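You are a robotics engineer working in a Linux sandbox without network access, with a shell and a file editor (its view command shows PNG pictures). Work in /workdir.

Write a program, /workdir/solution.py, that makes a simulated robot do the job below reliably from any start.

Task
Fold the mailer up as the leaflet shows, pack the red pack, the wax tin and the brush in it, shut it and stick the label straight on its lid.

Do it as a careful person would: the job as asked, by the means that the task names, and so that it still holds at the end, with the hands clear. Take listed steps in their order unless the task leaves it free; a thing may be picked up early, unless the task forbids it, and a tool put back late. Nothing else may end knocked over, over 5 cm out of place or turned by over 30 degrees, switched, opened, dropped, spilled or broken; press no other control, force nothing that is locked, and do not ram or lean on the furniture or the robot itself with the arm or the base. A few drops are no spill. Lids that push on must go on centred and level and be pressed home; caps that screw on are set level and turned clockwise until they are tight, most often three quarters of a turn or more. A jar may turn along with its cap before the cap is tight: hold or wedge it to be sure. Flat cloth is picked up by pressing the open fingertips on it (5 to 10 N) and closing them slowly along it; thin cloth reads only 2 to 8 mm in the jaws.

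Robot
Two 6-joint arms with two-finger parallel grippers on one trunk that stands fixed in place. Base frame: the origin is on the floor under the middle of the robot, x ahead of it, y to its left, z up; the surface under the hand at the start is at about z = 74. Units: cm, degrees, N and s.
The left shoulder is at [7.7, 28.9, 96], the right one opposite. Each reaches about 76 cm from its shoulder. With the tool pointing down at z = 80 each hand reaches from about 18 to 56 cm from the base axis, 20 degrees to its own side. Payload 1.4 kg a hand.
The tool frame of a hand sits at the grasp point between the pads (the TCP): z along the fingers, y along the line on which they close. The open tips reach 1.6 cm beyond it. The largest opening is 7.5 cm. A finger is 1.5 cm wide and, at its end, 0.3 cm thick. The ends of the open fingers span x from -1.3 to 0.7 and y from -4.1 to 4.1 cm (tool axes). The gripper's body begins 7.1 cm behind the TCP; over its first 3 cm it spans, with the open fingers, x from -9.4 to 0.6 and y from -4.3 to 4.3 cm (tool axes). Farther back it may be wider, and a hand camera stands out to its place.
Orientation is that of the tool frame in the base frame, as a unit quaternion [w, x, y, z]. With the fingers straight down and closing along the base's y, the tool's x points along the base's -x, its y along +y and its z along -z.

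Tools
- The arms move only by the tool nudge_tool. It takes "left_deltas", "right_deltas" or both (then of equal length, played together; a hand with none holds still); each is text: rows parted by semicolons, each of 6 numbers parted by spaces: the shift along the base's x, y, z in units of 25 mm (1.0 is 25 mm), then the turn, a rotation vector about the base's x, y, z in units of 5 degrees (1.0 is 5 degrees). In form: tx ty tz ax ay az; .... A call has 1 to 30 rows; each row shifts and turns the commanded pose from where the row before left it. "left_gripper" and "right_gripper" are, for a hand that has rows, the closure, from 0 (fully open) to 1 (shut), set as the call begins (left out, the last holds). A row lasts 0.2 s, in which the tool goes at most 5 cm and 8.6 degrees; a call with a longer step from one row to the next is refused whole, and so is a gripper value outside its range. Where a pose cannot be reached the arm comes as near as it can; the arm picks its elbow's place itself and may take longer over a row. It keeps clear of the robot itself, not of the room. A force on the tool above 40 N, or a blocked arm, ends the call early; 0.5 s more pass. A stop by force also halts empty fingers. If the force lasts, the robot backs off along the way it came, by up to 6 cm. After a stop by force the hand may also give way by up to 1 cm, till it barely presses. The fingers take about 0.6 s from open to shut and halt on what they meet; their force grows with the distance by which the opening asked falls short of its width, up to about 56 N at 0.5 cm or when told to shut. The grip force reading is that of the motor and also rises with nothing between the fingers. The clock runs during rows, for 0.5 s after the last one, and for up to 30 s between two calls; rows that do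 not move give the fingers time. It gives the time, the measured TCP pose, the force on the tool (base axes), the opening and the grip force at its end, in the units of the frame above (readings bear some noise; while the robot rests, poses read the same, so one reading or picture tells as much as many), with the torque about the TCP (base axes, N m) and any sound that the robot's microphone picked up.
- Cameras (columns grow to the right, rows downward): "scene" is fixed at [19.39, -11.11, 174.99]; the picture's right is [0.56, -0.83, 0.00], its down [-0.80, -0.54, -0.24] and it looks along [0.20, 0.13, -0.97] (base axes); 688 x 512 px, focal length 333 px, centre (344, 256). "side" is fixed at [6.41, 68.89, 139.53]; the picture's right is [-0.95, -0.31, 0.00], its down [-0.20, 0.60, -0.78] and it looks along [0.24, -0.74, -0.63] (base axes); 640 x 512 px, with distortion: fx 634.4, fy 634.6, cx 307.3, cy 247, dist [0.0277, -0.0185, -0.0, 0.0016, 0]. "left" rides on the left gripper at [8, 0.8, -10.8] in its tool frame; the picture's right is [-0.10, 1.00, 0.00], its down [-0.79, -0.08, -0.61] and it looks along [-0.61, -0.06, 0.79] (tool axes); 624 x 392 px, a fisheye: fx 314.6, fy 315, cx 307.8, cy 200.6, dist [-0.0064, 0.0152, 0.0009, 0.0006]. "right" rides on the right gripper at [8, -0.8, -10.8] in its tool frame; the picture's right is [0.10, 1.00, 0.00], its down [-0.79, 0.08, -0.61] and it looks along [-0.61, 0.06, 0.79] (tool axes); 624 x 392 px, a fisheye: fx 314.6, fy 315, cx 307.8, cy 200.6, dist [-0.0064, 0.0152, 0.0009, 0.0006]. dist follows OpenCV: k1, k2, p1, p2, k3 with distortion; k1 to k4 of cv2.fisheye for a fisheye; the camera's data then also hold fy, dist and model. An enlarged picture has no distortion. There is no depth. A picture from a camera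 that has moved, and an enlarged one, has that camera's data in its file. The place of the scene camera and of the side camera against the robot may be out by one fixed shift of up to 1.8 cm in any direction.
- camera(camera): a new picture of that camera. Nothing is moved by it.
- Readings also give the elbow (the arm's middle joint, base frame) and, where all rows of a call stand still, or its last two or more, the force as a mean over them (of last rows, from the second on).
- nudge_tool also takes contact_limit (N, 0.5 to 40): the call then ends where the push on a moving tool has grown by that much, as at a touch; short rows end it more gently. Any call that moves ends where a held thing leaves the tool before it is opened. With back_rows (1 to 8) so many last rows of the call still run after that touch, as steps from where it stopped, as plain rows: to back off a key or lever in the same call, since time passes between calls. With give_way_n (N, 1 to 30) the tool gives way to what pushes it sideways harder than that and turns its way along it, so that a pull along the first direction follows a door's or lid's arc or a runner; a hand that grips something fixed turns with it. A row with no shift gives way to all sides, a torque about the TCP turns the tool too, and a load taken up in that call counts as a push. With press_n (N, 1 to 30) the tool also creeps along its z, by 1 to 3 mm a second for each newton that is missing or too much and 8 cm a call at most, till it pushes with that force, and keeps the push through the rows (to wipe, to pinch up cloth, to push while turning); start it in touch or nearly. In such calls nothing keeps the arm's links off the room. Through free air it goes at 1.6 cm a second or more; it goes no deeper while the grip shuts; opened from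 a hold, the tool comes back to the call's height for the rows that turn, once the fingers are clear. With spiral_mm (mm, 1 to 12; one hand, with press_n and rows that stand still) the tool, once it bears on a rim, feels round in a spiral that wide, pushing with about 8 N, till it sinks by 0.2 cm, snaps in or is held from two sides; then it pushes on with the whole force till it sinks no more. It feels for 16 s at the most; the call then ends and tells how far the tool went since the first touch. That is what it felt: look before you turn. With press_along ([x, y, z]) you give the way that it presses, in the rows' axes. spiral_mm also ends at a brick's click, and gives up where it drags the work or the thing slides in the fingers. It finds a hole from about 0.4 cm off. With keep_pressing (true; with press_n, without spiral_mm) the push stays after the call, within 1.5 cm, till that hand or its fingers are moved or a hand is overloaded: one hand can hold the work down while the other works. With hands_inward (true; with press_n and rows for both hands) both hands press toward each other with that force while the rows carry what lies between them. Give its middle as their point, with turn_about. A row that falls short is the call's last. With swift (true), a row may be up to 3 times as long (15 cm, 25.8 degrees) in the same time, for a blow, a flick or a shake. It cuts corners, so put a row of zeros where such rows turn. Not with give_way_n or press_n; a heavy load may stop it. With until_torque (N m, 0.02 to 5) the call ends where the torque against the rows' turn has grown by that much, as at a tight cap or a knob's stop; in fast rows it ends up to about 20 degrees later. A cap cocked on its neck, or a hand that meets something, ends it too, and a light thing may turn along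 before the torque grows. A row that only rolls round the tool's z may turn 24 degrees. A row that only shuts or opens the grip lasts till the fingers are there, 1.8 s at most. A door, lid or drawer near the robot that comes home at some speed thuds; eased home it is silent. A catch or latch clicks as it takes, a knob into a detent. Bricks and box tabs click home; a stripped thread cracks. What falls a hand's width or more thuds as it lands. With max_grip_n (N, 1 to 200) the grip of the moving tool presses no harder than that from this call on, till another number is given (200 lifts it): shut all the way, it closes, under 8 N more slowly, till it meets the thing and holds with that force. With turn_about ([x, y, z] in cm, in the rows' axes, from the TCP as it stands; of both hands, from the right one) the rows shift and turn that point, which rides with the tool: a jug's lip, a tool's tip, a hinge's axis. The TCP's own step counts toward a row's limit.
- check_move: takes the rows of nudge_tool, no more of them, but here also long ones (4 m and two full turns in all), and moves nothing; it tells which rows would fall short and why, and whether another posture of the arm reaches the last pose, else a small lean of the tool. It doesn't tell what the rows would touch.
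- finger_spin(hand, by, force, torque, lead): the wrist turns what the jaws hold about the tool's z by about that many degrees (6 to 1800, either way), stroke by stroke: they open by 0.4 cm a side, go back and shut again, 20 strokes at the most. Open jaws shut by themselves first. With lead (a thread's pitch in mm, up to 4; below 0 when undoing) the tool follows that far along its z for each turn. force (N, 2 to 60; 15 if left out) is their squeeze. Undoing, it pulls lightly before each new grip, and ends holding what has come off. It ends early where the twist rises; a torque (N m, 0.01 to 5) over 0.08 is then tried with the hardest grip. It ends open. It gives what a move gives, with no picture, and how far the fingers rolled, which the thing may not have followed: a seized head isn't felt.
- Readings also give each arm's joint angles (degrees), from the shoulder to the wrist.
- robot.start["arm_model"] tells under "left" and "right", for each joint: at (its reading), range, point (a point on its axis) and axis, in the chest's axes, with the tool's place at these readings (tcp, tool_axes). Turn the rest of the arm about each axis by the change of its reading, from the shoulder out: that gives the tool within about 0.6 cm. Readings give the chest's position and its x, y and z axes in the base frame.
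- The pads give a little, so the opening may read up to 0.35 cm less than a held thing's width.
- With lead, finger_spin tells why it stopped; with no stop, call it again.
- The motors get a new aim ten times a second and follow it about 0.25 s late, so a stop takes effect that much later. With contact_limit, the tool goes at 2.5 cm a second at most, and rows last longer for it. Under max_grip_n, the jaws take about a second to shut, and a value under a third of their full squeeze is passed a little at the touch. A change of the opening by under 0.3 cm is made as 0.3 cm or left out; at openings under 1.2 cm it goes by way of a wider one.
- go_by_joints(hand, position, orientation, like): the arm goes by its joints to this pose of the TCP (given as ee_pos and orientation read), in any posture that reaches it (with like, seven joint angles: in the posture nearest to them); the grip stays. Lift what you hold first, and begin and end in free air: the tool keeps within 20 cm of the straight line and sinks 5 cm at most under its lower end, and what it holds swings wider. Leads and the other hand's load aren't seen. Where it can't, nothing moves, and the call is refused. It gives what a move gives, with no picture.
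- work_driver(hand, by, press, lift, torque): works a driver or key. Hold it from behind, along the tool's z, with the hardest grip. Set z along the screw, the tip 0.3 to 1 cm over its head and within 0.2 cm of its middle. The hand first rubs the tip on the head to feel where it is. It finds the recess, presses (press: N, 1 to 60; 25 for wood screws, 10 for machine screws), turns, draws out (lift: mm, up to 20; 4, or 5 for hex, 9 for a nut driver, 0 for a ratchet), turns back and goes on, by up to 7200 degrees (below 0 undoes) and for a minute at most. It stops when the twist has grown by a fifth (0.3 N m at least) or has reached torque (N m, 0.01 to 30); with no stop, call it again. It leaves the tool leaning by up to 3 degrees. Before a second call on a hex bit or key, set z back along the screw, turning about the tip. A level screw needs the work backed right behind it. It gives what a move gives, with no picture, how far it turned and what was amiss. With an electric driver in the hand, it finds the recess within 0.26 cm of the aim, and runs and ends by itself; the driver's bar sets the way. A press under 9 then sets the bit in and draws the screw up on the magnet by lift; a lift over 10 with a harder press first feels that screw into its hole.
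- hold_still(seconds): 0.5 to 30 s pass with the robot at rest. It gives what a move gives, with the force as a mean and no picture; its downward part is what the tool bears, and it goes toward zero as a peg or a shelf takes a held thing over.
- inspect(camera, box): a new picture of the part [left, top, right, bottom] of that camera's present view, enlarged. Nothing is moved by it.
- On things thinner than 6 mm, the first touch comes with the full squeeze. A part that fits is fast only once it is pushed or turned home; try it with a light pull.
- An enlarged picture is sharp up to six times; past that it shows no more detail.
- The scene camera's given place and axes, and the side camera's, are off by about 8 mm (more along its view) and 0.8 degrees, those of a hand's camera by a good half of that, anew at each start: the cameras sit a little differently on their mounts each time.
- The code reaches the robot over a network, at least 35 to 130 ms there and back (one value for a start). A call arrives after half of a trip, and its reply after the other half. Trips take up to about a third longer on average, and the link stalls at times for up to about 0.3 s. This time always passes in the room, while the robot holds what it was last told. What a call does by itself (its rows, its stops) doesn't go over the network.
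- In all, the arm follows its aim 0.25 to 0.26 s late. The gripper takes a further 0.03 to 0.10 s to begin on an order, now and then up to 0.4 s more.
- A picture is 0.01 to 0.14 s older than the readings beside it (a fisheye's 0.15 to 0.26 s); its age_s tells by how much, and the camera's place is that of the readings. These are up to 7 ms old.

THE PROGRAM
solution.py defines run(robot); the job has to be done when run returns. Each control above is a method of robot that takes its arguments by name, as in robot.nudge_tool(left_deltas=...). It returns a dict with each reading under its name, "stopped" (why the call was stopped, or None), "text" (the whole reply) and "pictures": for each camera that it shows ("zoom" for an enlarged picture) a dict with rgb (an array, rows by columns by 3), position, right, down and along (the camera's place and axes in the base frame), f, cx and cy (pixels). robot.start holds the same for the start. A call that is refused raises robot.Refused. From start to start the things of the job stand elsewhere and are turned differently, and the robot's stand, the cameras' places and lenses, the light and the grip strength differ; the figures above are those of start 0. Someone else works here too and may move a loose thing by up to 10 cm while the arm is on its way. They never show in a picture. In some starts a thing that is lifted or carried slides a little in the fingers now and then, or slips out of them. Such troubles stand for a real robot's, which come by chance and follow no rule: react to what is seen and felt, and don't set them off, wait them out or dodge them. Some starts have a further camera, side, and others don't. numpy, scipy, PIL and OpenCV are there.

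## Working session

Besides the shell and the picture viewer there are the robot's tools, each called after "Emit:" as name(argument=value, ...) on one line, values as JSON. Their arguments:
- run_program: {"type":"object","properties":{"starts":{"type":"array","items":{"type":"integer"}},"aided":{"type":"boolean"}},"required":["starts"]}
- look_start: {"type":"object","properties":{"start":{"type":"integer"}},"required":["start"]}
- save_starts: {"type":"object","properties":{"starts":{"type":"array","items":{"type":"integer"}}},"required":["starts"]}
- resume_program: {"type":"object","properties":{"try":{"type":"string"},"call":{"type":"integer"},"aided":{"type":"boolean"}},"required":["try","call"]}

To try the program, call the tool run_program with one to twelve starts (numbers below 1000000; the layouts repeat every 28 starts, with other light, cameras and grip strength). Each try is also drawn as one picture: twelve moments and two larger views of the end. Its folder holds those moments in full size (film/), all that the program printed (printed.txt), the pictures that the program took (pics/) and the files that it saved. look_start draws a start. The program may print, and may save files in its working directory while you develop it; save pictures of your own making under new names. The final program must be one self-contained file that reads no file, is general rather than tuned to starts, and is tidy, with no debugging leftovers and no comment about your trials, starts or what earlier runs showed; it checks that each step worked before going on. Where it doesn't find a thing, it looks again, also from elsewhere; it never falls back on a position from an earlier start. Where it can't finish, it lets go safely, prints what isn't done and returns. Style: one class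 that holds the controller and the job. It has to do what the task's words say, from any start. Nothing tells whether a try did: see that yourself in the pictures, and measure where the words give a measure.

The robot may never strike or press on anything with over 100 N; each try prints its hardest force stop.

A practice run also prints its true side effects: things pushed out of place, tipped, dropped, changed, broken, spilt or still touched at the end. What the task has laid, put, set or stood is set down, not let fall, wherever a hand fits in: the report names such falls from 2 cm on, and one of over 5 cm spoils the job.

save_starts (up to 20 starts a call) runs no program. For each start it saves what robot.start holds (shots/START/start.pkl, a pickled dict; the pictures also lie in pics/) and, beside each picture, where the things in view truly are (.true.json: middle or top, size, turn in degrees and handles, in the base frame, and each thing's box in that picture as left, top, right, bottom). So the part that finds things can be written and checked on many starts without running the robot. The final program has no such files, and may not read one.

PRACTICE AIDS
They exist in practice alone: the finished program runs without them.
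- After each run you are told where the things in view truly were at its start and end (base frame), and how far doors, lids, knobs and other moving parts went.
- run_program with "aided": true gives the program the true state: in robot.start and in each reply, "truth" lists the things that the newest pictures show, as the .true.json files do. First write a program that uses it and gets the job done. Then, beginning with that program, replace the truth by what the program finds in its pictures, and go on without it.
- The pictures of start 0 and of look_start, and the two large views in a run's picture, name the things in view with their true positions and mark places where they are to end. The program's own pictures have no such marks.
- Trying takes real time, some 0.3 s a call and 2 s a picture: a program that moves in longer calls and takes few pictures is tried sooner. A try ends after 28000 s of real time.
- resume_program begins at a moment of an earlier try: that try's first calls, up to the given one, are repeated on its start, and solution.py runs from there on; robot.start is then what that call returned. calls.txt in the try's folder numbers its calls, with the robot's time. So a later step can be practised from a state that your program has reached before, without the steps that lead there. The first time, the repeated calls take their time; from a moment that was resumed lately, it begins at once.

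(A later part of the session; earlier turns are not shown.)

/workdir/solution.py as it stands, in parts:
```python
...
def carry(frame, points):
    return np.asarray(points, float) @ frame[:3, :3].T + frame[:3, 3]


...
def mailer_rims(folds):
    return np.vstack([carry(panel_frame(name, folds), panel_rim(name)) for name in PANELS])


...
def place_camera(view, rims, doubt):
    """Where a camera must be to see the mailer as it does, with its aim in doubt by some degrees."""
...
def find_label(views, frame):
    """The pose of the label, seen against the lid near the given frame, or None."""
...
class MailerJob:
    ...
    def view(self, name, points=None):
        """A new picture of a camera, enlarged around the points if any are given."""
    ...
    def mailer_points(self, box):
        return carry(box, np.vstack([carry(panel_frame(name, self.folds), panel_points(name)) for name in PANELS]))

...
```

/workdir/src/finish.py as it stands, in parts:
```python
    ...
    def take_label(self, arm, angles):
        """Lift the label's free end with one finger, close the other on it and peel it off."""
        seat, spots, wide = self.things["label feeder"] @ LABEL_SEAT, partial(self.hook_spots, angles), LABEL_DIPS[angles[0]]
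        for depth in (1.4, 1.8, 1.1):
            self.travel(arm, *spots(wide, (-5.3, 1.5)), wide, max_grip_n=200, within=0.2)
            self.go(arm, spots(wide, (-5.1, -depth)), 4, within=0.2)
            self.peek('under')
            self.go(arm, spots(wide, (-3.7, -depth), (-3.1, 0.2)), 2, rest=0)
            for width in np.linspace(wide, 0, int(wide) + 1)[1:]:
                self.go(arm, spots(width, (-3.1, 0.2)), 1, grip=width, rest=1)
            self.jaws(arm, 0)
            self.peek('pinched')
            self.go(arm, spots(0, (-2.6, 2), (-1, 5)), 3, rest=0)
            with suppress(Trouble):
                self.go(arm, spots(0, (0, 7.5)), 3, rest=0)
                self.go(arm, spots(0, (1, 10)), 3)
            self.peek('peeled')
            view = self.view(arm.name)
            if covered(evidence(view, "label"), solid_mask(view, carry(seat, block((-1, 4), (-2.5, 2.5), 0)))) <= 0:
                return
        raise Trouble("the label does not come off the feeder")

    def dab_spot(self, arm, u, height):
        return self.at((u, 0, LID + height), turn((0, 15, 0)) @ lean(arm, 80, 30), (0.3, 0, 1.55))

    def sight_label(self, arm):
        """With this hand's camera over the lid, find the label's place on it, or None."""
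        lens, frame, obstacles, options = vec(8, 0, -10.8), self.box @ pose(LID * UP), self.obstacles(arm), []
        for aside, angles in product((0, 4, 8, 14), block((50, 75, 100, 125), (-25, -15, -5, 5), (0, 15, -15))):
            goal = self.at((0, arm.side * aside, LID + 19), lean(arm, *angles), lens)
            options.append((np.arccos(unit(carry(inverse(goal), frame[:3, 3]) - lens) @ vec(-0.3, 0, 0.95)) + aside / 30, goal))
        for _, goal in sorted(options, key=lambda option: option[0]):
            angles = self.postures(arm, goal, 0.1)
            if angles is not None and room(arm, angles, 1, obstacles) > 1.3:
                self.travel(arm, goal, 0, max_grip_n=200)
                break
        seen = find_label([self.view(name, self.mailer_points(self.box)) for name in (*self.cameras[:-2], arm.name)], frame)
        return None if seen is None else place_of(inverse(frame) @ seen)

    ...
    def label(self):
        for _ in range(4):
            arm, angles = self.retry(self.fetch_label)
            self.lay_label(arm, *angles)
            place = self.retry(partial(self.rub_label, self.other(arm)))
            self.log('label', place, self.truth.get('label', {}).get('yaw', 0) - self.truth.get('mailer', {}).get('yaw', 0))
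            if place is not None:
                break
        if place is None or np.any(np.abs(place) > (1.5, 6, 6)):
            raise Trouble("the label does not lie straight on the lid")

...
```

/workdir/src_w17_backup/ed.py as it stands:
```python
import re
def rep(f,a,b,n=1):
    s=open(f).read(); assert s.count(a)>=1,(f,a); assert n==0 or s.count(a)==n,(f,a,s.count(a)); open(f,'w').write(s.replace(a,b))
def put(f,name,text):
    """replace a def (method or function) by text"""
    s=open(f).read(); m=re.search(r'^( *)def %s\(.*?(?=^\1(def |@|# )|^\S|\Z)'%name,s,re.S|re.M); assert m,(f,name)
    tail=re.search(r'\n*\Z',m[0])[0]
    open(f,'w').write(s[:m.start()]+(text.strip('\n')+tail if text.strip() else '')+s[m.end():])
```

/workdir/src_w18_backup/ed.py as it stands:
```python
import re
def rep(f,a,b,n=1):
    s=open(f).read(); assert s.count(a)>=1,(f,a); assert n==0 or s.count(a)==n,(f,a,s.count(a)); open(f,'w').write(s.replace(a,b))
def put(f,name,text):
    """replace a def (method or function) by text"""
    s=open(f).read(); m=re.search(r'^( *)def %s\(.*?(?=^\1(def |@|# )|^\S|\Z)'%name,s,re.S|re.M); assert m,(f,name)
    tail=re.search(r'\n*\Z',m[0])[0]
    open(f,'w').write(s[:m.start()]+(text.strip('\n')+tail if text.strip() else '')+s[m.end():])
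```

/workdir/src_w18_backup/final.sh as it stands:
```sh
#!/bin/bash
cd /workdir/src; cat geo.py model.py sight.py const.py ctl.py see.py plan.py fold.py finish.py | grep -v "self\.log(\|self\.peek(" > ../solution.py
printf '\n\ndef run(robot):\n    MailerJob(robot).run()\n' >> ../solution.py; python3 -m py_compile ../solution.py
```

```bash
cd /workdir/src && cat > p_.py <<'EOF'
from ed import *
rep('finish.py','''        seen = find_label([self.view(name, self.mailer_points(self.box)) for name in (*self.cameras[:-2], arm.name)], frame)
''','''        view = self.view(arm.name)
        fit = place_camera(view, carry(self.box, mailer_rims(self.folds)), 2)
        if fit.count > 40 and fit.share > 0.8:
            view.camera = fit.camera
        seen = find_label([view], frame)
        if seen is None:
            seen = find_label([self.view(name, self.mailer_points(self.box)) for name in self.cameras[:-2]], frame)
''')
rep('finish.py','(1.5, 6, 6)','(1.6, 6, 8)')
EOF
python3 p_.py && ./final.sh && cp ../solution.py ../final_v6.py && sed -n 1,330p ../solution.py
```

```text
"""Folds a mailer up, packs it, shuts it and labels it with two soft-jointed arms.

The flat blank first serves as the target on which both arms and the cameras are calibrated. After that, a hinged model
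of the mailer is fitted to the pictures after each step; it tells where to reach next and whether the step worked.
Lengths are in cm, angles in degrees, forces in N.
"""
import re
from contextlib import suppress
from functools import lru_cache, partial
from itertools import cycle, product
from types import SimpleNamespace

import cv2
import numpy as np
from scipy import ndimage
from scipy.optimize import least_squares
from scipy.sparse.csgraph import dijkstra
from scipy.spatial import ConvexHull, KDTree
from scipy.spatial.distance import cdist
from scipy.spatial.transform import Rotation

HANDS = ("left", "right")
TABLE = 74.0
JOINTS = [0, 1, 3, 4, 5, 6]
# Degrees by which a joint trails its command, its play, and its servo gain in N m per degree.
FRICTION = np.array([0.3, 1.18, 0.85, 0.78, 0.68, 0.6])
DROOP = np.array([0.0, -0.25, -0.1, -0.1, -0.05, 0.0])
PLAY = np.array([0.22, 0.06, 0.02, 0.05, 0.05, 0.06])
GAIN = np.radians([80.0, 80.0, 80.0, 10.0, 10.0, 10.0])
# Error terms of an arm: joint zeros, camera mount (shift, turn), stand (shift, turn), sag of joints 2 to 5.
ERROR_MEAN = np.r_[0, 0.4, 0.2, np.zeros(9), 0.3, 0, 0.1, 0, -0.75, 0, 0.06, 0.03, 0.55, 1.15]
ERROR_SPREAD = np.r_[0.5, 0.8, 0.8, 2.5, 2.0, 3.0, [0.35] * 3, [0.3] * 3, 0.9, 0.3, 0.25, 0.15, 0.25, 0.05, 0.03, 0.04, 0.1, 0.2]


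def vec(*values):
    return np.array(values, float)


def unit(v):
    v = np.asarray(v, float)
    return v / np.maximum(np.linalg.norm(v, axis=-1, keepdims=True), 1e-12)


def turn(degrees):
    """Rotation matrix of a rotation vector in degrees."""
    return cv2.Rodrigues(np.radians(np.asarray(degrees, float)))[0]


def turn_of(matrix):
    return np.degrees(Rotation.from_matrix(matrix[:3, :3]).as_rotvec())


def pose(position=(0, 0, 0), rotation=None):
    result = np.eye(4)
    result[:3, 3] = position
    if rotation is not None:
        result[:3, :3] = rotation
    return result


def on_table(x, y, yaw=0.0):
    return pose((x, y, TABLE), turn((0, 0, yaw)))


def heading_of(vector):
    return np.degrees(np.arctan2(vector[1], vector[0]))


def place_of(frame):
    return vec(frame[0, 3], frame[1, 3], heading_of(frame[:, 0]))


def cos_sin(degrees):
    return vec(np.cos(np.radians(degrees)), np.sin(np.radians(degrees)))


def lean(arm, yaw=0.0, pitch=0.0, roll=0.0):
    """A hand pointing down, pitched forward, then rolled and turned toward the robot's middle."""
    return turn((0, 0, -arm.side * yaw)) @ turn((-arm.side * roll, 0, 0)) @ turn((0, -pitch, 0)) @ np.diag([-1.0, 1, -1])


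def label_hold(dip, skew, flip):
    """A hand on the faces of a label's end: dipped, skewed within the label's plane, and with its camera to one side."""
    return turn((0, dip, 0)) @ turn((0, 0, skew)) @ turn((90 * flip, 0, 0)) @ turn((0, 90, 0))


def about(point, degrees):
    """The motion that turns about an axis through a point."""
    rotation = turn(degrees)
    return pose(np.asarray(point, float) - rotation @ point, rotation)


def inverse(frame):
    return pose(-frame[:3, :3].T @ frame[:3, 3], frame[:3, :3].T)


def carry(frame, points):
    return np.asarray(points, float) @ frame[:3, :3].T + frame[:3, 3]


def difference(a, b):
    """Shift and turn that lead from pose b to pose a."""
    return np.r_[a[:3, 3] - b[:3, 3], turn_of(a[:3, :3] @ b[:3, :3].T)]


def shifted(frame, step):
    return pose(frame[:3, 3] + step[:3], turn(step[3:]) @ frame[:3, :3])


def chain(arm, angles):
    """Tool pose, joint places and joint axes at the given joint angles."""
    frame = np.eye(4)
    places, axes = [], []
    for point, axis, angle in zip(arm.points, arm.axes, angles - arm.zero):
        places.append(carry(frame, point))
        axes.append(frame[:3, :3] @ axis)
        frame = frame @ about(point, axis * angle)
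    return frame @ arm.tool, np.array(places), np.array(axes)


def weight_torques(arm, angles):
    tool, places, axes = chain(arm, angles)
    centres = np.array([places[1:3].mean(0), places[2:4].mean(0), places[3], places[4], carry(tool, [-4.4, 0, -12])])
    weights = vec(1.4, 1.0, 0.45, 0.4, 0.8) * 0.0981 * (vec(1, 2, 2, 3, 5) >= np.arange(6)[:, None])
    levers = weights @ centres - weights.sum(1)[:, None] * places
    return levers[:, 0] * axes[:, 1] - levers[:, 1] * axes[:, 0]


def true_pose(arm, angles, way, errors=None, load=None):
    """Where the tool really is at these motor readings, reached in the directions `way`."""
    errors = arm.errors if errors is None else errors
    load = weight_torques(arm, angles) if load is None else load
    sag = np.r_[0, errors[18:22], 0] * (load - vec(0, 11, 5.7, 0.6, 0, 0))
    stand = pose(errors[12:15]) @ about(vec(35, 0, 80), errors[15:18])
    return stand @ chain(arm, angles + errors[:6] + sag - PLAY * way)[0]


def solve(arm, goal, angles):
    """Motor angles near the given ones that bring the real tool to the goal, and the miss; the pitch gives way first."""
    angles, tip = np.array(angles, float), pose(1.5 * UP)
    scale = vec(1, 1, 1, 0.15, 0.025, 0.15)[:, None] * np.kron(np.eye(2), goal[:3, :3].T)
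    for _ in range(40):
        miss = scale @ difference(goal @ tip, true_pose(arm, angles, 0.0) @ tip)
        if np.linalg.norm(miss) < 0.01:
            break
        tool, places, axes = chain(arm, angles + arm.errors[:6])
        slope = scale @ np.c_[np.radians(np.cross(axes, (tool @ tip)[:3, 3] - places)), axes].T
        for _ in range(2):
            step = np.linalg.solve(slope.T @ slope + 2e-5 * np.eye(6), slope.T @ miss)
            slope[:, angles == np.where(step > 0, arm.limits[:, 1], arm.limits[:, 0])] = 0
        angles = np.clip(angles + step * min(1.0, 20 / np.abs(step).max()), arm.limits[:, 0], arm.limits[:, 1])
        if np.abs(step).max() < 0.02:
            break
    return angles, np.linalg.norm(miss)


def make_arm(start, name):
    model = start["arm_model"][name]
    chest = vec(0, 0, round(start["chest position"][2]))
    zero = np.array(model["at"])[JOINTS]
    return SimpleNamespace(
        name=name, side=1 if name == "left" else -1, zero=zero,
        limits=np.array(model["range"])[JOINTS] + vec(4, -4),
        points=np.array(model["point"])[JOINTS] + chest, axes=unit(np.array(model["axis"])[JOINTS]),
        tool=pose(model["tcp"] + chest, Rotation.from_matrix(np.array(model["tool_axes"]).T).as_matrix()),
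        errors=ERROR_MEAN.copy(), angles=zero.copy(), aim=zero.copy(), way=np.zeros(6))


def read_pose(reply, name):
    w, x, y, z = reply[name + "_orientation"]
    return pose(reply[name + "_ee_pos"], Rotation.from_quat([x, y, z, w]).as_matrix())


def camera_pose(picture):
    axes = np.array([picture["right"], picture["down"], picture["along"]]).T
    return pose(picture["position"], Rotation.from_matrix(axes).as_matrix())


def project(picture, camera, points):
    """Pixels of points for a camera at the given pose."""
    x, y, z = np.moveaxis(carry(inverse(camera), points), -1, 0)
    k = picture.get("dist")
    if picture.get("model") == "fisheye":
        radius = np.hypot(x, y) + 1e-9
        angle = np.arctan2(radius, z)
        bent = angle * np.polyval([k[3], k[2], k[1], k[0], 1], angle ** 2) / radius
        x, y = x * bent, y * bent
    else:
        x, y = x / np.maximum(z, 1e-3), y / np.maximum(z, 1e-3)
        if k is not None:
            r2 = np.minimum(x * x + y * y, 1.5)
            gain = np.polyval([k[4], k[1], k[0], 1], r2)
            x, y = (x * gain + 2 * k[2] * x * y + k[3] * (r2 + 2 * x * x),
                    y * gain + 2 * k[3] * x * y + k[2] * (r2 + 2 * y * y))
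    return np.stack([picture["f"] * x + picture["cx"], picture.get("fy", picture["f"]) * y + picture["cy"]], -1)


UP = vec(0, 0, 1)
CARD = 0.3
LID = 6.45
TIP = vec(-0.25, 0, 1.55)
FINGER_ENDS = np.array([(0.52, -3.9, 1.43), (0.52, 3.9, 1.43)])


def tip_at(point, rotation, tip=TIP):
    """The tool pose that puts a point of the hand on the given point."""
    return pose(np.asarray(point, float) - rotation @ tip, rotation)


def mailer_panels():
    """The blank in its own frame (x toward the lid, y to the left): parent, hinge and outline of each panel.

    The base's hinge is its rear edge, about which the lid's weight can tip it up.
    """
    panels = {}

    def add(name, parent, out, distance, outline):
        out = vec(*out, 0)
        panels[name] = SimpleNamespace(parent=parent, out=out, axis=np.cross(out, UP), point=out * distance + UP * CARD / 2,
                                       outline=np.array(outline, float), length=(np.array(outline) @ out[:2]).max() - distance)

    def whole(half):
        return half + [(x, -y) for x, y in half[::-1]]

    add("base", None, (-1, 0), -5.65, whole([(-5.65, 9.82), (5.65, 9.82)]))
    add("front wall", "base", (-1, 0), 5.65, whole([(-10.9, 0.3), (-11.3, 0.9), (-11.9, 1.15), (-11.9, 9.5), (-5.65, 9.5)]))
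    add("back wall", "base", (1, 0), 5.65, whole([(5.65, 9.5), (11.95, 9.5)]))
    add("lid", "back wall", (1, 0), 11.95, whole([(11.95, 8.7), (22.6, 8.7)]))
    add("tuck flap", "lid", (1, 0), 22.6, whole([(22.6, 8.15), (26, 8.15), (27.1, 7.85), (27.95, 7.05), (28.3, 5.9)]))
    for hand, side in zip(HANDS, (1, -1)):
        ear = np.array([(5.95, 9.5), (5.95, 14.2), (6.3, 14.65), (10.2, 14.65), (11.5, 12.3), (11.75, 9.5)])
        for name, parent, distance, outline in (
                ("front ear", "front wall", 9.5, ear * (-1, 1)), ("back ear", "back wall", 9.5, ear),
                ("outer wall", "base", 9.82, [(-5.75, 9.82), (-5.75, 16.13), (5.75, 16.13), (5.75, 9.82)]),
                ("wall top", hand + " outer wall", 16.13, [(-5.35, 16.13), (-5.32, 16.8), (5.32, 16.8), (5.35, 16.13)]),
                ("inner wall", hand + " wall top", 16.8, [(-5.32, 16.8), (-5.05, 22.8), (5.05, 22.8), (5.32, 16.8)]),
                ("lid wing", "lid", 8.7, [(12.2, 8.7), (12.5, 10.3), (13.4, 11.7), (14.7, 12.9), (16.6, 14), (20.2, 14), (21.9, 8.7)])):
            add(hand + " " + name, parent, (0, side), distance, np.multiply(outline, (1, side)))
    return panels


PANELS = mailer_panels()


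@lru_cache(4096)
def hinge_motion(name, angle):
    return about(PANELS[name].point, PANELS[name].axis * angle)


def panel_frame(name, folds):
    """The motion that takes a panel from the flat blank to where the folds put it."""
    return np.eye(4) if name is None else panel_frame(PANELS[name].parent, folds) @ hinge_motion(name, folds.get(name, 0.0))


def beside(panel, along, distance, height):
    """A point at some distance outside a panel's hinge."""
    return np.r_[(panel.point + panel.out * distance)[:2] + along, height]


def block(xs, ys, zs):
    return np.array(np.meshgrid(xs, ys, zs), float).reshape(3, -1).T


@lru_cache(None)
def panel_points(name, step=0.7):
    """Points all over a panel of the flat blank."""
    outline = PANELS[name].outline
    rim = [np.linspace(a, b, int(np.linalg.norm(b - a) / step) + 2) for a, b in zip(outline, np.roll(outline, 1, 0))]
    grid = block(*(np.arange(low, high, 1.5 * step) for low, high in zip(outline.min(0), outline.max(0))), 0)[:, :2]
    inner = [p for p in grid if cv2.pointPolygonTest(outline.astype(np.float32), tuple(p), False) > 0]
    return np.insert(np.vstack(rim + inner), 2, CARD / 2, 1)


@lru_cache(None)
def hand_parts(side, width):
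    """Convex pieces of a hand in its tool frame; the first two are the fingertips."""
    cuts = ((1.55, -1.0, 0.3), (0, -1.8, 0.6), (-3, -5.2, 1.6), (-5.5, -9.5, 2.4))
    parts = [np.vstack([block((heel, 0.5), (k * width / 2, k * (width / 2 + thick)), z) for z, heel, thick in pair])
             for pair in zip(cuts, cuts[1:]) for k in (1, -1)]
    parts += [block((-9.4, 0.6), (-4.3, 4.3), (-10.5, -5.5)), block((-7, -2), (-5.25 - width / 2, 0), (-7.5, -5)),
              block((-7.2, -1.6), (-2.8, 2.8), (-21, -10.5)), block((-2, 9), (-1.5, 1.5), (-13.5, -11.5)),
              block((7.5, 10.5), (0.8 * side - 1.5, 0.8 * side + 1.5), (-13.5, -10.5))]
    return [ConvexHull(part) for part in parts]


def hand_gaps(side, tool, width, points, first=0):
    """About how far each of the points is from the hand; below zero where it lies inside."""
    local = carry(inverse(tool), points)
    return np.min([(part.equations[:, :3] @ local.T + part.equations[:, 3:]).max(0) for part in hand_parts(side, round(width, 1))[first:]], 0)


def clearance(side, tool, width, points, first=0):
    return hand_gaps(side, tool, width, points, first).min()


def hand_corners(side, tool, width, first=0):
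    return carry(tool, np.vstack([part.points for part in hand_parts(side, round(width, 1))[first:]]))


def balls(points, radius=0.0):
    return np.c_[points, np.full(len(points), radius)]


def arm_balls(arm, angles):
    """Balls that cover the links from the shoulder to the wrist."""
    tool, places, axes = chain(arm, angles)
    wrist = carry(tool, (-4.4, 0, -16.6))
    return balls(np.vstack([np.linspace(places[1], places[2], 6), np.linspace(places[2], places[3], 8),
                            (places[3] + wrist) / 2, wrist - 5.5 * axes[4]]), 4.3)


def hand_balls(tool):
    """Balls that cover a hand."""
    return np.vstack([balls(carry(tool, block((-7, -2), (-4, 0, 3), -7.5)), 3.5), balls(carry(tool, block(-2, (-2, 2), -2)), 3.2),
                      balls(carry(tool, block((-4.4, 0, 3, 6, 9), 0, -12)), 2.8)])


def room(arm, angles, width, obstacles, first=0):
    """How far an arm at these angles is from the nearest of the obstacles, given as balls."""
    tool = true_pose(arm, angles, 0.0)
    links = arm_balls(arm, angles)[6:]
    gap = (cdist(links[:, :3], obstacles[:, :3]) - links[:, 3:] - obstacles[:, 3]).min()
    near = obstacles[np.linalg.norm(obstacles[:, :3] - carry(tool, (-1, 0, -9)), axis=1) - obstacles[:, 3] < 18]
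    if len(near):
        gap = min(gap, (hand_gaps(arm.side, tool, width, near[:, :3], first) - near[:, 3]).min())
    return min(gap, hand_corners(arm.side, tool, width, first)[:, 2].min() - TABLE, 4.0)


CHEST = block((16.5, 13), np.arange(-42, 42, 1.5), (79.2, 81.5, 84, 86.2))
ITEMS = ("red pack", "wax tin", "brush")
```

Emit:
run_program(starts=[283,284,285,286,287,288,289,294,298,332,333,337])

```text
start 283: the program ran to its end; ended at 1361 s after 793 calls; force stops 0; side effects: none; picture: runs/161_start283/film.png
truly, at the start (base frame, cm): mailer middle [42.1, 8.6, 74.2], turned -94.0 degrees; red pack middle [34.1, -25.9, 74.8], turned -70.0 degrees; mailer inside top [42.5, 8.6, 74.3], turned -94.0 degrees; wax tin middle [60.7, -16.7, 74.8], turned -27.0 degrees; brush middle [45.8, -23.2, 74.9], turned 109.0 degrees; label middle [43.4, 37.8, 81.5], turned -65.0 degrees; mailer front wall middle [33.3, 9.3, 74.2], turned to 0.0 degrees (shut 90.0, open 0.0); mailer right front ear middle [32.5, -2.7, 74.2], turned to -0.0 degrees (shut 90.0, open 0.0); mailer left front ear middle [34.3, 21.2, 74.2], turned to -0.0 degrees (shut 90.0, open 0.0); mailer right outer wall middle [41.1, -4.3, 74.2], turned to -0.0 degrees (shut 90.0, open 0.0); mailer left outer wall middle [43.0, 21.6, 74.2], turned to -0.0 degrees (shut 90.0, open 0.0); mailer back wall middle [50.9, 8.0, 74.1], turned to 0.0 degrees (shut 90.0, open 0.0); mailer right wall top middle [40.8, -7.8, 74.2], turned to 0.0 degrees (shut 90.0, open 0.0); mailer left wall top middle [43.3, 25.1, 74.2], turned to 0.0 degrees (shut 90.0, open 0.0); mailer right inner wall middle [40.6, -11.2, 74.2], turned to 0.0 degrees (shut 90.0, open 0.0); mailer right back ear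 middle [49.8, -4.0, 74.1], turned to 0.0 degrees (shut 90.0, open 0.0)
truly, at the end (base frame, cm): mailer middle [41.6, -5.8, 74.1], turned -87.0 degrees; mailer inside top [42.0, -5.7, 74.3], turned -87.0 degrees; wax tin middle [42.1, -5.5, 75.1], turned -55.0 degrees; brush middle [42.4, -10.8, 75.2], turned 93.0 degrees; label middle [41.6, -5.9, 80.4], turned -86.0 degrees; label feeder middle [47.1, 39.5, 77.7], turned -65.0 degrees; mailer right wall top middle [42.1, -15.3, 80.5], turned to 83.6 degrees (shut 90.0, open 0.0); mailer right front ear middle [38.9, -15.4, 77.2], turned to 89.5 degrees (shut 90.0, open 0.0); mailer right outer wall middle [42.1, -15.6, 77.3], turned to 89.6 degrees (shut 90.0, open 0.0); mailer right inner wall middle [42.1, -14.9, 77.4], turned to 95.7 degrees (shut 90.0, open 0.0); mailer right lid wing middle [42.1, -13.9, 78.0], turned to 103.3 degrees (shut 90.0, open 0.0); mailer right back ear middle [45.2, -15.1, 77.1], turned to 89.5 degrees (shut 90.0, open 0.0); mailer lid middle [41.7, -5.8, 80.2], turned to 91.2 degrees (shut 90.0, open 0.0); mailer front wall middle [35.9, -6.1, 77.3], turned to 89.2 degrees (shut 90.0, open 0.0); mailer tuck flap middle [36.2, -6.0, 77.2], turned to 88.4 degrees (shut 90.0, open 0.0); mailer left wall top middle [41.1, 3.7, 80.5], turned to 83.8 degrees (shut 90.0, open 0.0)
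truly, parts that move: mailer front wall turns from 90 (shut) to 0 (open) degrees: 0 at the start, 0 to 145.3 on the way, 89.2 at the end; mailer right front ear turns from 90 (shut) to 0 (open) degrees: -0 at the start, -24.4 to 172 on the way, 89.5 at the end; mailer left front ear turns from 90 (shut) to 0 (open) degrees: -0 at the start, -24.4 to 172 on the way, 89.5 at the end; mailer right outer wall turns from 90 (shut) to 0 (open) degrees: -0 at the start, -0 to 90.5 on the way, 89.6 at the end; mailer left outer wall turns from 90 (shut) to 0 (open) degrees: -0 at the start, -0 to 90.5 on the way, 89.6 at the end; mailer back wall turns from 90 (shut) to 0 (open) degrees: 0 at the start, 0 to 91.2 on the way, 91.2 at the end; mailer right wall top turns from 90 (shut) to 0 (open) degrees: 0 at the start, 0 to 99.1 on the way, 83.6 at the end; mailer left wall top turns from 90 (shut) to 0 (open) degrees: 0 at the start, 0 to 99.5 on the way, 83.8 at the end

start 284: the program ran to its end; ended at 1498 s after 832 calls; force stops 0; side effects: none; picture: runs/161_start284/film.png
truly, at the start (base frame, cm): mailer middle [38.9, 7.8, 74.1], turned -74.0 degrees; red pack middle [50.3, -21.3, 74.8], turned -92.0 degrees; mailer inside top [39.3, 7.9, 74.3], turned -74.0 degrees; wax tin middle [29.3, -23.0, 74.8], turned 146.0 degrees; brush middle [60.6, -28.9, 74.9], turned 119.0 degrees; label middle [44.7, 39.6, 81.5], turned -124.0 degrees; mailer front wall middle [30.4, 5.4, 74.1], turned to 0.0 degrees (shut 90.0, open 0.0); mailer left front ear middle [27.3, 16.9, 74.1], turned to -0.0 degrees (shut 90.0, open 0.0); mailer left outer wall middle [35.3, 20.3, 74.1], turned to -0.0 degrees (shut 90.0, open 0.0); mailer left wall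 top middle [34.4, 23.6, 74.1], turned to 0.0 degrees (shut 90.0, open 0.0); mailer back wall middle [47.4, 10.2, 74.1], turned to -0.0 degrees (shut 90.0, open 0.0); mailer right front ear middle [33.8, -6.1, 74.1], turned to -0.0 degrees (shut 90.0, open 0.0); mailer left back ear middle [43.9, 21.7, 74.1], turned to 0.0 degrees (shut 90.0, open 0.0); mailer left inner wall middle [33.5, 26.9, 74.1], turned to 0.0 degrees (shut 90.0, open 0.0); mailer right outer wall middle [42.4, -4.7, 74.1], turned to -0.0 degrees (shut 90.0, open 0.0); mailer right wall top middle [43.4, -8.1, 74.1], turned to 0.0 degrees (shut 90.0, open 0.0)
truly, at the end (base frame, cm): mailer middle [43.9, -5.7, 74.1], turned -107.0 degrees; red pack middle [45.4, -0.8, 75.1], turned -105.0 degrees; mailer inside top [44.3, -5.9, 74.3], turned -107.0 degrees; wax tin middle [44.3, -5.6, 75.1], turned 58.0 degrees; brush middle [42.6, -10.5, 75.2], turned 72.0 degrees; label middle [43.9, -5.8, 80.4], turned -107.0 degrees; label feeder middle [48.1, 37.3, 77.7], turned -124.0 degrees; mailer right wall top middle [41.2, -14.9, 80.5], turned to 86.7 degrees (shut 90.0, open 0.0); mailer right outer wall middle [41.1, -15.2, 77.3], turned to 89.6 degrees (shut 90.0, open 0.0); mailer right front ear middle [38.1, -13.9, 77.2], turned to 89.7 degrees (shut 90.0, open 0.0); mailer right inner wall middle [41.3, -14.5, 77.4], turned to 92.6 degrees (shut 90.0, open 0.0); mailer right back ear middle [44.1, -15.7, 77.1], turned to 89.5 degrees (shut 90.0, open 0.0); mailer right lid wing middle [41.6, -13.6, 78.0], turned to 103.2 degrees (shut 90.0, open 0.0); mailer lid middle [43.9, -5.8, 80.2], turned to 91.2 degrees (shut 90.0, open 0.0); mailer front wall middle [38.5, -4.1, 77.3], turned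 to 89.2 degrees (shut 90.0, open 0.0); mailer tuck flap middle [38.7, -4.2, 77.2], turned to 88.4 degrees (shut 90.0, open 0.0)
truly, parts that move: mailer front wall turns from 90 (shut) to 0 (open) degrees: 0 at the start, 0 to 151.9 on the way, 89.2 at the end; mailer left front ear turns from 90 (shut) to 0 (open) degrees: -0 at the start, -40.3 to 172 on the way, 89.9 at the end; mailer left outer wall turns from 90 (shut) to 0 (open) degrees: -0 at the start, -0 to 90.5 on the way, 89.6 at the end; mailer left wall top turns from 90 (shut) to 0 (open) degrees: 0 at the start, 0 to 99.6 on the way, 91 at the end; mailer back wall turns from 90 (shut) to 0 (open) degrees: -0 at the start, -0 to 91.2 on the way, 91.2 at the end; mailer right front ear turns from 90 (shut) to 0 (open) degrees: -0 at the start, -40.3 to 172 on the way, 89.7 at the end; mailer left back ear turns from 90 (shut) to 0 (open) degrees: 0 at the start, 0 to 172 on the way, 89.5 at the end; mailer left inner wall turns from 90 (shut) to 0 (open) degrees: 0 at the start, 0 to 106.2 on the way, 88.3 at the end

start 285: the program ran to its end; ended at 1400 s after 810 calls; force stops 0; side effects: none; picture: runs/161_start285/film.png
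truly, at the start (base frame, cm): mailer middle [29.3, 11.1, 74.1], turned -94.0 degrees; red pack middle [28.3, -23.1, 74.8], turned 91.0 degrees; mailer inside top [29.7, 11.1, 74.3], turned -94.0 degrees; wax tin middle [39.1, -20.2, 74.8], turned -173.0 degrees; brush middle [51.8, -11.4, 74.9], turned 115.0 degrees; label middle [34.2, 45.1, 81.5], turned -87.0 degrees; mailer left back ear middle [38.7, 22.5, 74.1], turned to 0.0 degrees (shut 90.0, open 0.0); mailer left outer wall middle [30.1, 24.1, 74.1], turned to -0.0 degrees (shut 90.0, open 0.0); mailer back wall middle [38.1, 10.6, 74.1], turned to -0.0 degrees (shut 90.0, open 0.0); mailer left lid wing middle [47.5, 21.0, 74.1], turned to 0.0 degrees (shut 90.0, open 0.0); mailer left wall top middle [30.4, 27.6, 74.1], turned to 0.0 degrees (shut 90.0, open 0.0); mailer left inner wall middle [30.6, 31.0, 74.1], turned to 0.0 degrees (shut 90.0, open 0.0); mailer right inner wall middle [28.0, -8.8, 74.1], turned to 0.0 degrees (shut 90.0, open 0.0); mailer lid middle [46.7, 10.0, 74.1], turned to -0.0 degrees (shut 90.0, open 0.0); mailer right wall top middle [28.2, -5.3, 74.1], turned to 0.0 degrees (shut 90.0, open 0.0); mailer left front ear middle [21.4, 23.6, 74.1], turned to -0.0 degrees (shut 90.0, open 0.0)
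truly, at the end (base frame, cm): mailer middle [43.4, -5.2, 74.1], turned -108.0 degrees; red pack middle [45.6, 0.0, 75.1], turned 73.0 degrees; mailer inside top [43.7, -5.3, 74.3], turned -108.0 degrees; wax tin middle [44.0, -4.6, 75.1], turned 146.0 degrees; brush middle [41.9, -9.7, 75.2], turned 71.0 degrees; label middle [43.3, -4.6, 80.4], turned -109.0 degrees; label feeder middle [38.2, 45.4, 77.7], turned -87.0 degrees; mailer right wall top middle [40.4, -14.2, 80.4], turned to 93.6 degrees (shut 90.0, open 0.0); mailer right outer wall middle [40.3, -14.5, 77.3], turned to 89.6 degrees (shut 90.0, open 0.0); mailer right back ear middle [43.3, -15.2, 77.1], turned to 89.5 degrees (shut 90.0, open 0.0); mailer right inner wall middle [40.5, -13.8, 77.3], turned to 85.8 degrees (shut 90.0, open 0.0); mailer right lid wing middle [40.9, -13.0, 78.0], turned to 103.2 degrees (shut 90.0, open 0.0); mailer lid middle [43.4, -5.2, 80.2], turned to 91.2 degrees (shut 90.0, open 0.0); mailer left front ear middle [43.3, 4.9, 77.2], turned to 89.6 degrees (shut 90.0, open 0.0); mailer left wall top middle [46.3, 3.9, 80.5], turned to 87.0 degrees (shut 90.0, open 0.0); mailer back wall middle [48.7, -6.9, 77.3], turned to 91.2 degrees (shut 90.0, open 0.0)
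truly, parts that move: mailer left back ear turns from 90 (shut) to 0 (open) degrees: 0 at the start, 0 to 171 on the way, 89.5 at the end; mailer left outer wall turns from 90 (shut) to 0 (open) degrees: -0 at the start, -0 to 90.4 on the way, 89.6 at the end; mailer back wall turns from 90 (shut) to 0 (open) degrees: -0 at the start, -0.1 to 91.2 on the way, 91.2 at the end; mailer left lid wing turns from 90 (shut) to 0 (open) degrees: 0 at the start, 0 to 172 on the way, 97.1 at the end; mailer left wall top turns from 90 (shut) to 0 (open) degrees: 0 at the start, 0 to 99.6 on the way, 87 at the end; mailer left inner wall turns from 90 (shut) to 0 (open) degrees: 0 at the start, 0 to 110.2 on the way, 92.3 at the end; mailer right inner wall turns from 90 (shut) to 0 (open) degrees: 0 at the start, 0 to 97.2 on the way, 85.8 at the end; mailer lid turns from 90 (shut) to 0 (open) degrees: -0 at the start, -1.1 to 91.5 on the way, 91.2 at the end

start 286: the program ran to its end; ended at 1495 s after 871 calls; force stops 1, the hardest at 44 N; side effects: none; picture: runs/161_start286/film.png
truly, at the start (base frame, cm): mailer middle [43.1, 3.5, 74.1], turned -115.0 degrees; red pack middle [37.4, -36.6, 74.8], turned -68.0 degrees; mailer inside top [43.4, 3.3, 74.3], turned -115.0 degrees; wax tin middle [61.2, -28.1, 74.8], turned -71.0 degrees; brush middle [52.3, -29.5, 74.9], turned -58.0 degrees; label middle [54.4, 32.4, 81.5], turned -73.0 degrees; mailer right inner wall middle [34.7, -14.6, 74.1], turned to 0.0 degrees (shut 90.0, open 0.0); mailer right wall top middle [36.2, -11.5, 74.1], turned to 0.0 degrees (shut 90.0, open 0.0); mailer right outer wall middle [37.6, -8.3, 74.1], turned to -0.0 degrees (shut 90.0, open 0.0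); mailer right back ear middle [45.9, -11.0, 74.1], turned to 0.0 degrees (shut 90.0, open 0.0); mailer right lid wing middle [54.3, -13.9, 74.1], turned to 0.0 degrees (shut 90.0, open 0.0); mailer right front ear middle [30.2, -3.8, 74.1], turned to -0.0 degrees (shut 90.0, open 0.0); mailer back wall middle [51.1, -0.2, 74.1], turned to -0.0 degrees (shut 90.0, open 0.0); mailer lid middle [58.9, -3.8, 74.1], turned to -0.0 degrees (shut 90.0, open 0.0); mailer front wall middle [35.1, 7.2, 74.1], turned to 0.0 degrees (shut 90.0, open 0.0); mailer left front ear middle [40.2, 18.0, 74.1], turned to -0.0 degrees (shut 90.0, open 0.0)
truly, at the end (base frame, cm): mailer middle [41.5, -6.7, 74.1], turned -90.0 degrees; red pack middle [41.3, -1.4, 75.1], turned -85.0 degrees; mailer inside top [41.9, -6.7, 74.3], turned -90.0 degrees; wax tin middle [41.8, -6.2, 75.1], turned -69.0 degrees; brush middle [41.6, -11.4, 75.2], turned -90.0 degrees; label middle [41.3, -6.4, 80.4], turned -90.0 degrees; mailer right wall top middle [41.5, -16.2, 80.5], turned to 81.3 degrees (shut 90.0, open 0.0); mailer right front ear middle [38.3, -16.2, 77.2], turned to 89.5 degrees (shut 90.0, open 0.0); mailer right outer wall middle [41.5, -16.5, 77.3], turned to 89.6 degrees (shut 90.0, open 0.0); mailer right inner wall middle [41.5, -15.8, 77.5], turned to 98.0 degrees (shut 90.0, open 0.0); mailer right lid wing middle [41.6, -14.8, 78.0], turned to 103.3 degrees (shut 90.0, open 0.0); label feeder middle [58.3, 33.5, 77.7], turned -73.0 degrees; mailer right back ear middle [44.6, -16.2, 77.1], turned to 89.5 degrees (shut 90.0, open 0.0); mailer lid middle [41.5, -6.7, 80.2], turned to 91.2 degrees (shut 90.0, open 0.0); mailer front wall middle [35.8, -6.7, 77.3], turned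 to 89.2 degrees (shut 90.0, open 0.0); mailer tuck flap middle [36.1, -6.7, 77.2], turned to 88.4 degrees (shut 90.0, open 0.0)
truly, parts that move: mailer right inner wall turns from 90 (shut) to 0 (open) degrees: 0 at the start, 0 to 110.9 on the way, 98 at the end; mailer right wall top turns from 90 (shut) to 0 (open) degrees: 0 at the start, -0.1 to 99.5 on the way, 81.3 at the end; mailer right outer wall turns from 90 (shut) to 0 (open) degrees: -0 at the start, -0 to 90.5 on the way, 89.6 at the end; mailer right back ear turns from 90 (shut) to 0 (open) degrees: 0 at the start, 0 to 171.3 on the way, 89.5 at the end; mailer right lid wing turns from 90 (shut) to 0 (open) degrees: 0 at the start, 0 to 172 on the way, 103.3 at the end; mailer right front ear turns from 90 (shut) to 0 (open) degrees: -0 at the start, -48.1 to 172 on the way, 89.5 at the end; mailer back wall turns from 90 (shut) to 0 (open) degrees: -0 at the start, -0.1 to 91.2 on the way, 91.2 at the end; mailer lid turns from 90 (shut) to 0 (open) degrees: -0 at the start, -0.6 to 91.5 on the way, 91.2 at the end

start 287: the program ran to its end; ended at 1484 s after 849 calls; force stops 0; side effects: none; picture: runs/161_start287/film.png
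truly, at the start (base frame, cm): mailer middle [27.3, 12.0, 74.1], turned -69.0 degrees; red pack middle [26.2, -17.8, 74.8], turned -140.0 degrees; mailer inside top [27.7, 12.1, 74.3], turned -69.0 degrees; wax tin middle [46.0, -5.3, 74.8], turned 56.0 degrees; brush middle [37.7, -17.4, 74.9], turned -37.0 degrees; label middle [43.2, 36.7, 81.5], turned -67.0 degrees; mailer back wall middle [35.5, 15.1, 74.1], turned to -0.0 degrees (shut 90.0, open 0.0); mailer lid middle [43.6, 18.2, 74.1], turned to -0.0 degrees (shut 90.0, open 0.0); mailer left lid wing middle [39.7, 28.5, 74.1], turned to 0.0 degrees (shut 90.0, open 0.0); mailer left back ear middle [31.1, 26.3, 74.1], turned to 0.0 degrees (shut 90.0, open 0.0); mailer tuck flap middle [51.3, 21.1, 74.1], turned to -0.0 degrees (shut 90.0, open 0.0); mailer left outer wall middle [22.6, 24.1, 74.1], turned to -0.0 degrees (shut 90.0, open 0.0); label feeder middle [46.9, 38.3, 77.7], turned -67.0 degrees; mailer right lid wing middle [47.6, 7.9, 74.1], turned to 0.0 degrees (shut 90.0, open 0.0); mailer left wall top middle [21.4, 27.4, 74.1], turned to 0.0 degrees (shut 90.0, open 0.0); mailer right back ear middle [39.7, 3.9, 74.1], turned to 0.0 degrees (shut 90.0, open 0.0)
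truly, at the end (base frame, cm): mailer middle [41.2, -5.6, 74.1], turned -87.0 degrees; red pack middle [41.2, -0.7, 75.1], turned 93.0 degrees; mailer inside top [41.6, -5.6, 74.3], turned -87.0 degrees; wax tin middle [42.0, -6.4, 75.1], turned 38.0 degrees; brush middle [41.3, -17.4, 74.9], turned -87.0 degrees; label middle [41.3, -5.5, 80.4], turned -88.0 degrees; label feeder middle [46.9, 38.3, 77.7], turned -67.0 degrees; mailer right wall top middle [41.7, -15.1, 80.5], turned to 84.5 degrees (shut 90.0, open 0.0); mailer right front ear middle [38.5, -15.3, 77.2], turned to 89.5 degrees (shut 90.0, open 0.0); mailer right outer wall middle [41.7, -15.4, 77.3], turned to 89.6 degrees (shut 90.0, open 0.0); mailer right inner wall middle [41.7, -14.7, 77.4], turned to 94.8 degrees (shut 90.0, open 0.0); mailer right lid wing middle [41.7, -13.8, 78.0], turned to 103.3 degrees (shut 90.0, open 0.0); mailer right back ear middle [44.7, -15.0, 77.1], turned to 89.5 degrees (shut 90.0, open 0.0); mailer lid middle [41.3, -5.6, 80.2], turned to 91.2 degrees (shut 90.0, open 0.0); mailer front wall middle [35.5, -5.9, 77.3], turned to 89.2 degrees (shut 90.0, open 0.0); mailer tuck flap middle [35.8, -5.9, 77.2], turned to 88.4 degrees (shut 90.0, open 0.0)
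truly, parts that move: mailer back wall turns from 90 (shut) to 0 (open) degrees: -0 at the start, -0 to 91.2 on the way, 91.2 at the end; mailer lid turns from 90 (shut) to 0 (open) degrees: -0 at the start, -0 to 91.3 on the way, 91.2 at the end; mailer left lid wing turns from 90 (shut) to 0 (open) degrees: 0 at the start, 0 to 172 on the way, 97.9 at the end; mailer left back ear turns from 90 (shut) to 0 (open) degrees: 0 at the start, -0.1 to 172 on the way, 89.5 at the end; mailer tuck flap turns from 90 (shut) to 0 (open) degrees: -0 at the start, -5 to 115.6 on the way, 88.4 at the end; mailer left outer wall turns from 90 (shut) to 0 (open) degrees: -0 at the start, -0 to 90.4 on the way, 89.6 at the end; mailer right lid wing turns from 90 (shut) to 0 (open) degrees: 0 at the start, 0 to 172 on the way, 103.3 at the end; mailer left wall top turns from 90 (shut) to 0 (open) degrees: 0 at the start, 0 to 99.4 on the way, 80.4 at the end

start 288: the program ran to its end; ended at 1877 s after 1055 calls; force stops 0; side effects: none; picture: runs/161_start288/film.png
truly, at the start (base frame, cm): mailer middle [31.3, -2.1, 74.1], turned -85.0 degrees; red pack middle [41.9, -36.7, 74.8], turned -30.0 degrees; mailer inside top [31.7, -2.1, 74.3], turned -85.0 degrees; wax tin middle [25.7, -36.4, 74.8], turned -136.0 degrees; brush middle [49.5, -27.4, 74.9], turned 27.0 degrees; label middle [33.0, 30.7, 81.5], turned -91.0 degrees; mailer left outer wall middle [30.3, 10.8, 74.1], turned to -0.0 degrees (shut 90.0, open 0.0); mailer left front ear middle [21.7, 9.1, 74.1], turned to -0.0 degrees (shut 90.0, open 0.0); mailer front wall middle [22.6, -2.8, 74.1], turned to 0.0 degrees (shut 90.0, open 0.0); mailer left wall top middle [30.0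, 14.3, 74.1], turned to 0.0 degrees (shut 90.0, open 0.0); mailer left back ear middle [39.0, 10.5, 74.1], turned to 0.0 degrees (shut 90.0, open 0.0); mailer left inner wall middle [29.7, 17.7, 74.1], turned to 0.0 degrees (shut 90.0, open 0.0); mailer back wall middle [40.1, -1.4, 74.1], turned to -0.0 degrees (shut 90.0, open 0.0); mailer right front ear middle [23.6, -14.8, 74.1], turned to -0.0 degrees (shut 90.0, open 0.0); mailer right outer wall middle [32.3, -15.1, 74.1], turned to -0.0 degrees (shut 90.0, open 0.0); mailer left lid wing middle [47.9, 10.3, 74.1], turned to 0.0 degrees (shut 90.0, open 0.0)
truly, at the end (base frame, cm): mailer middle [42.1, -6.3, 74.1], turned -90.0 degrees; red pack middle [42.6, -1.1, 75.1], turned -88.0 degrees; mailer inside top [42.5, -6.4, 74.3], turned -90.0 degrees; brush middle [42.3, -11.1, 75.2], turned 89.0 degrees; label middle [41.8, -6.6, 80.4], turned -91.0 degrees; label feeder middle [37.0, 30.6, 77.7], turned -91.0 degrees; mailer right wall top middle [42.1, -15.9, 80.5], turned to 82.5 degrees (shut 90.0, open 0.0); mailer right front ear middle [38.9, -15.8, 77.2], turned to 89.5 degrees (shut 90.0, open 0.0); mailer right outer wall middle [42.1, -16.2, 77.3], turned to 89.6 degrees (shut 90.0, open 0.0); mailer right inner wall middle [42.1, -15.5, 77.4], turned to 96.8 degrees (shut 90.0, open 0.0); mailer right lid wing middle [42.2, -14.5, 78.0], turned to 103.3 degrees (shut 90.0, open 0.0); mailer right back ear middle [45.2, -15.9, 77.1], turned to 89.5 degrees (shut 90.0, open 0.0); mailer lid middle [42.2, -6.3, 80.2], turned to 91.4 degrees (shut 90.0, open 0.0); mailer front wall middle [36.5, -6.3, 77.3], turned to 89.3 degrees (shut 90.0, open 0.0); mailer tuck flap middle [36.8, -6.3,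 77.2], turned to 88.2 degrees (shut 90.0, open 0.0); mailer left wall top middle [42.2, 3.2, 80.5], turned to 80.0 degrees (shut 90.0, open 0.0)
truly, parts that move: mailer left outer wall turns from 90 (shut) to 0 (open) degrees: -0 at the start, -0.1 to 90.4 on the way, 89.6 at the end; mailer left front ear turns from 90 (shut) to 0 (open) degrees: -0 at the start, -21.2 to 172 on the way, 89.5 at the end; mailer front wall turns from 90 (shut) to 0 (open) degrees: 0 at the start, 0 to 144.2 on the way, 89.3 at the end; mailer left wall top turns from 90 (shut) to 0 (open) degrees: 0 at the start, 0 to 99.4 on the way, 80 at the end; mailer left back ear turns from 90 (shut) to 0 (open) degrees: 0 at the start, -0.1 to 169.9 on the way, 89.5 at the end; mailer left inner wall turns from 90 (shut) to 0 (open) degrees: 0 at the start, 0 to 110.3 on the way, 99.2 at the end; mailer back wall turns from 90 (shut) to 0 (open) degrees: -0 at the start, -0 to 91.2 on the way, 91 at the end; mailer right front ear turns from 90 (shut) to 0 (open) degrees: -0 at the start, -21.2 to 172 on the way, 89.5 at the end

start 289: the program ran to its end; ended at 1699 s after 997 calls; force stops 0; side effects: none; picture: runs/161_start289/film.png
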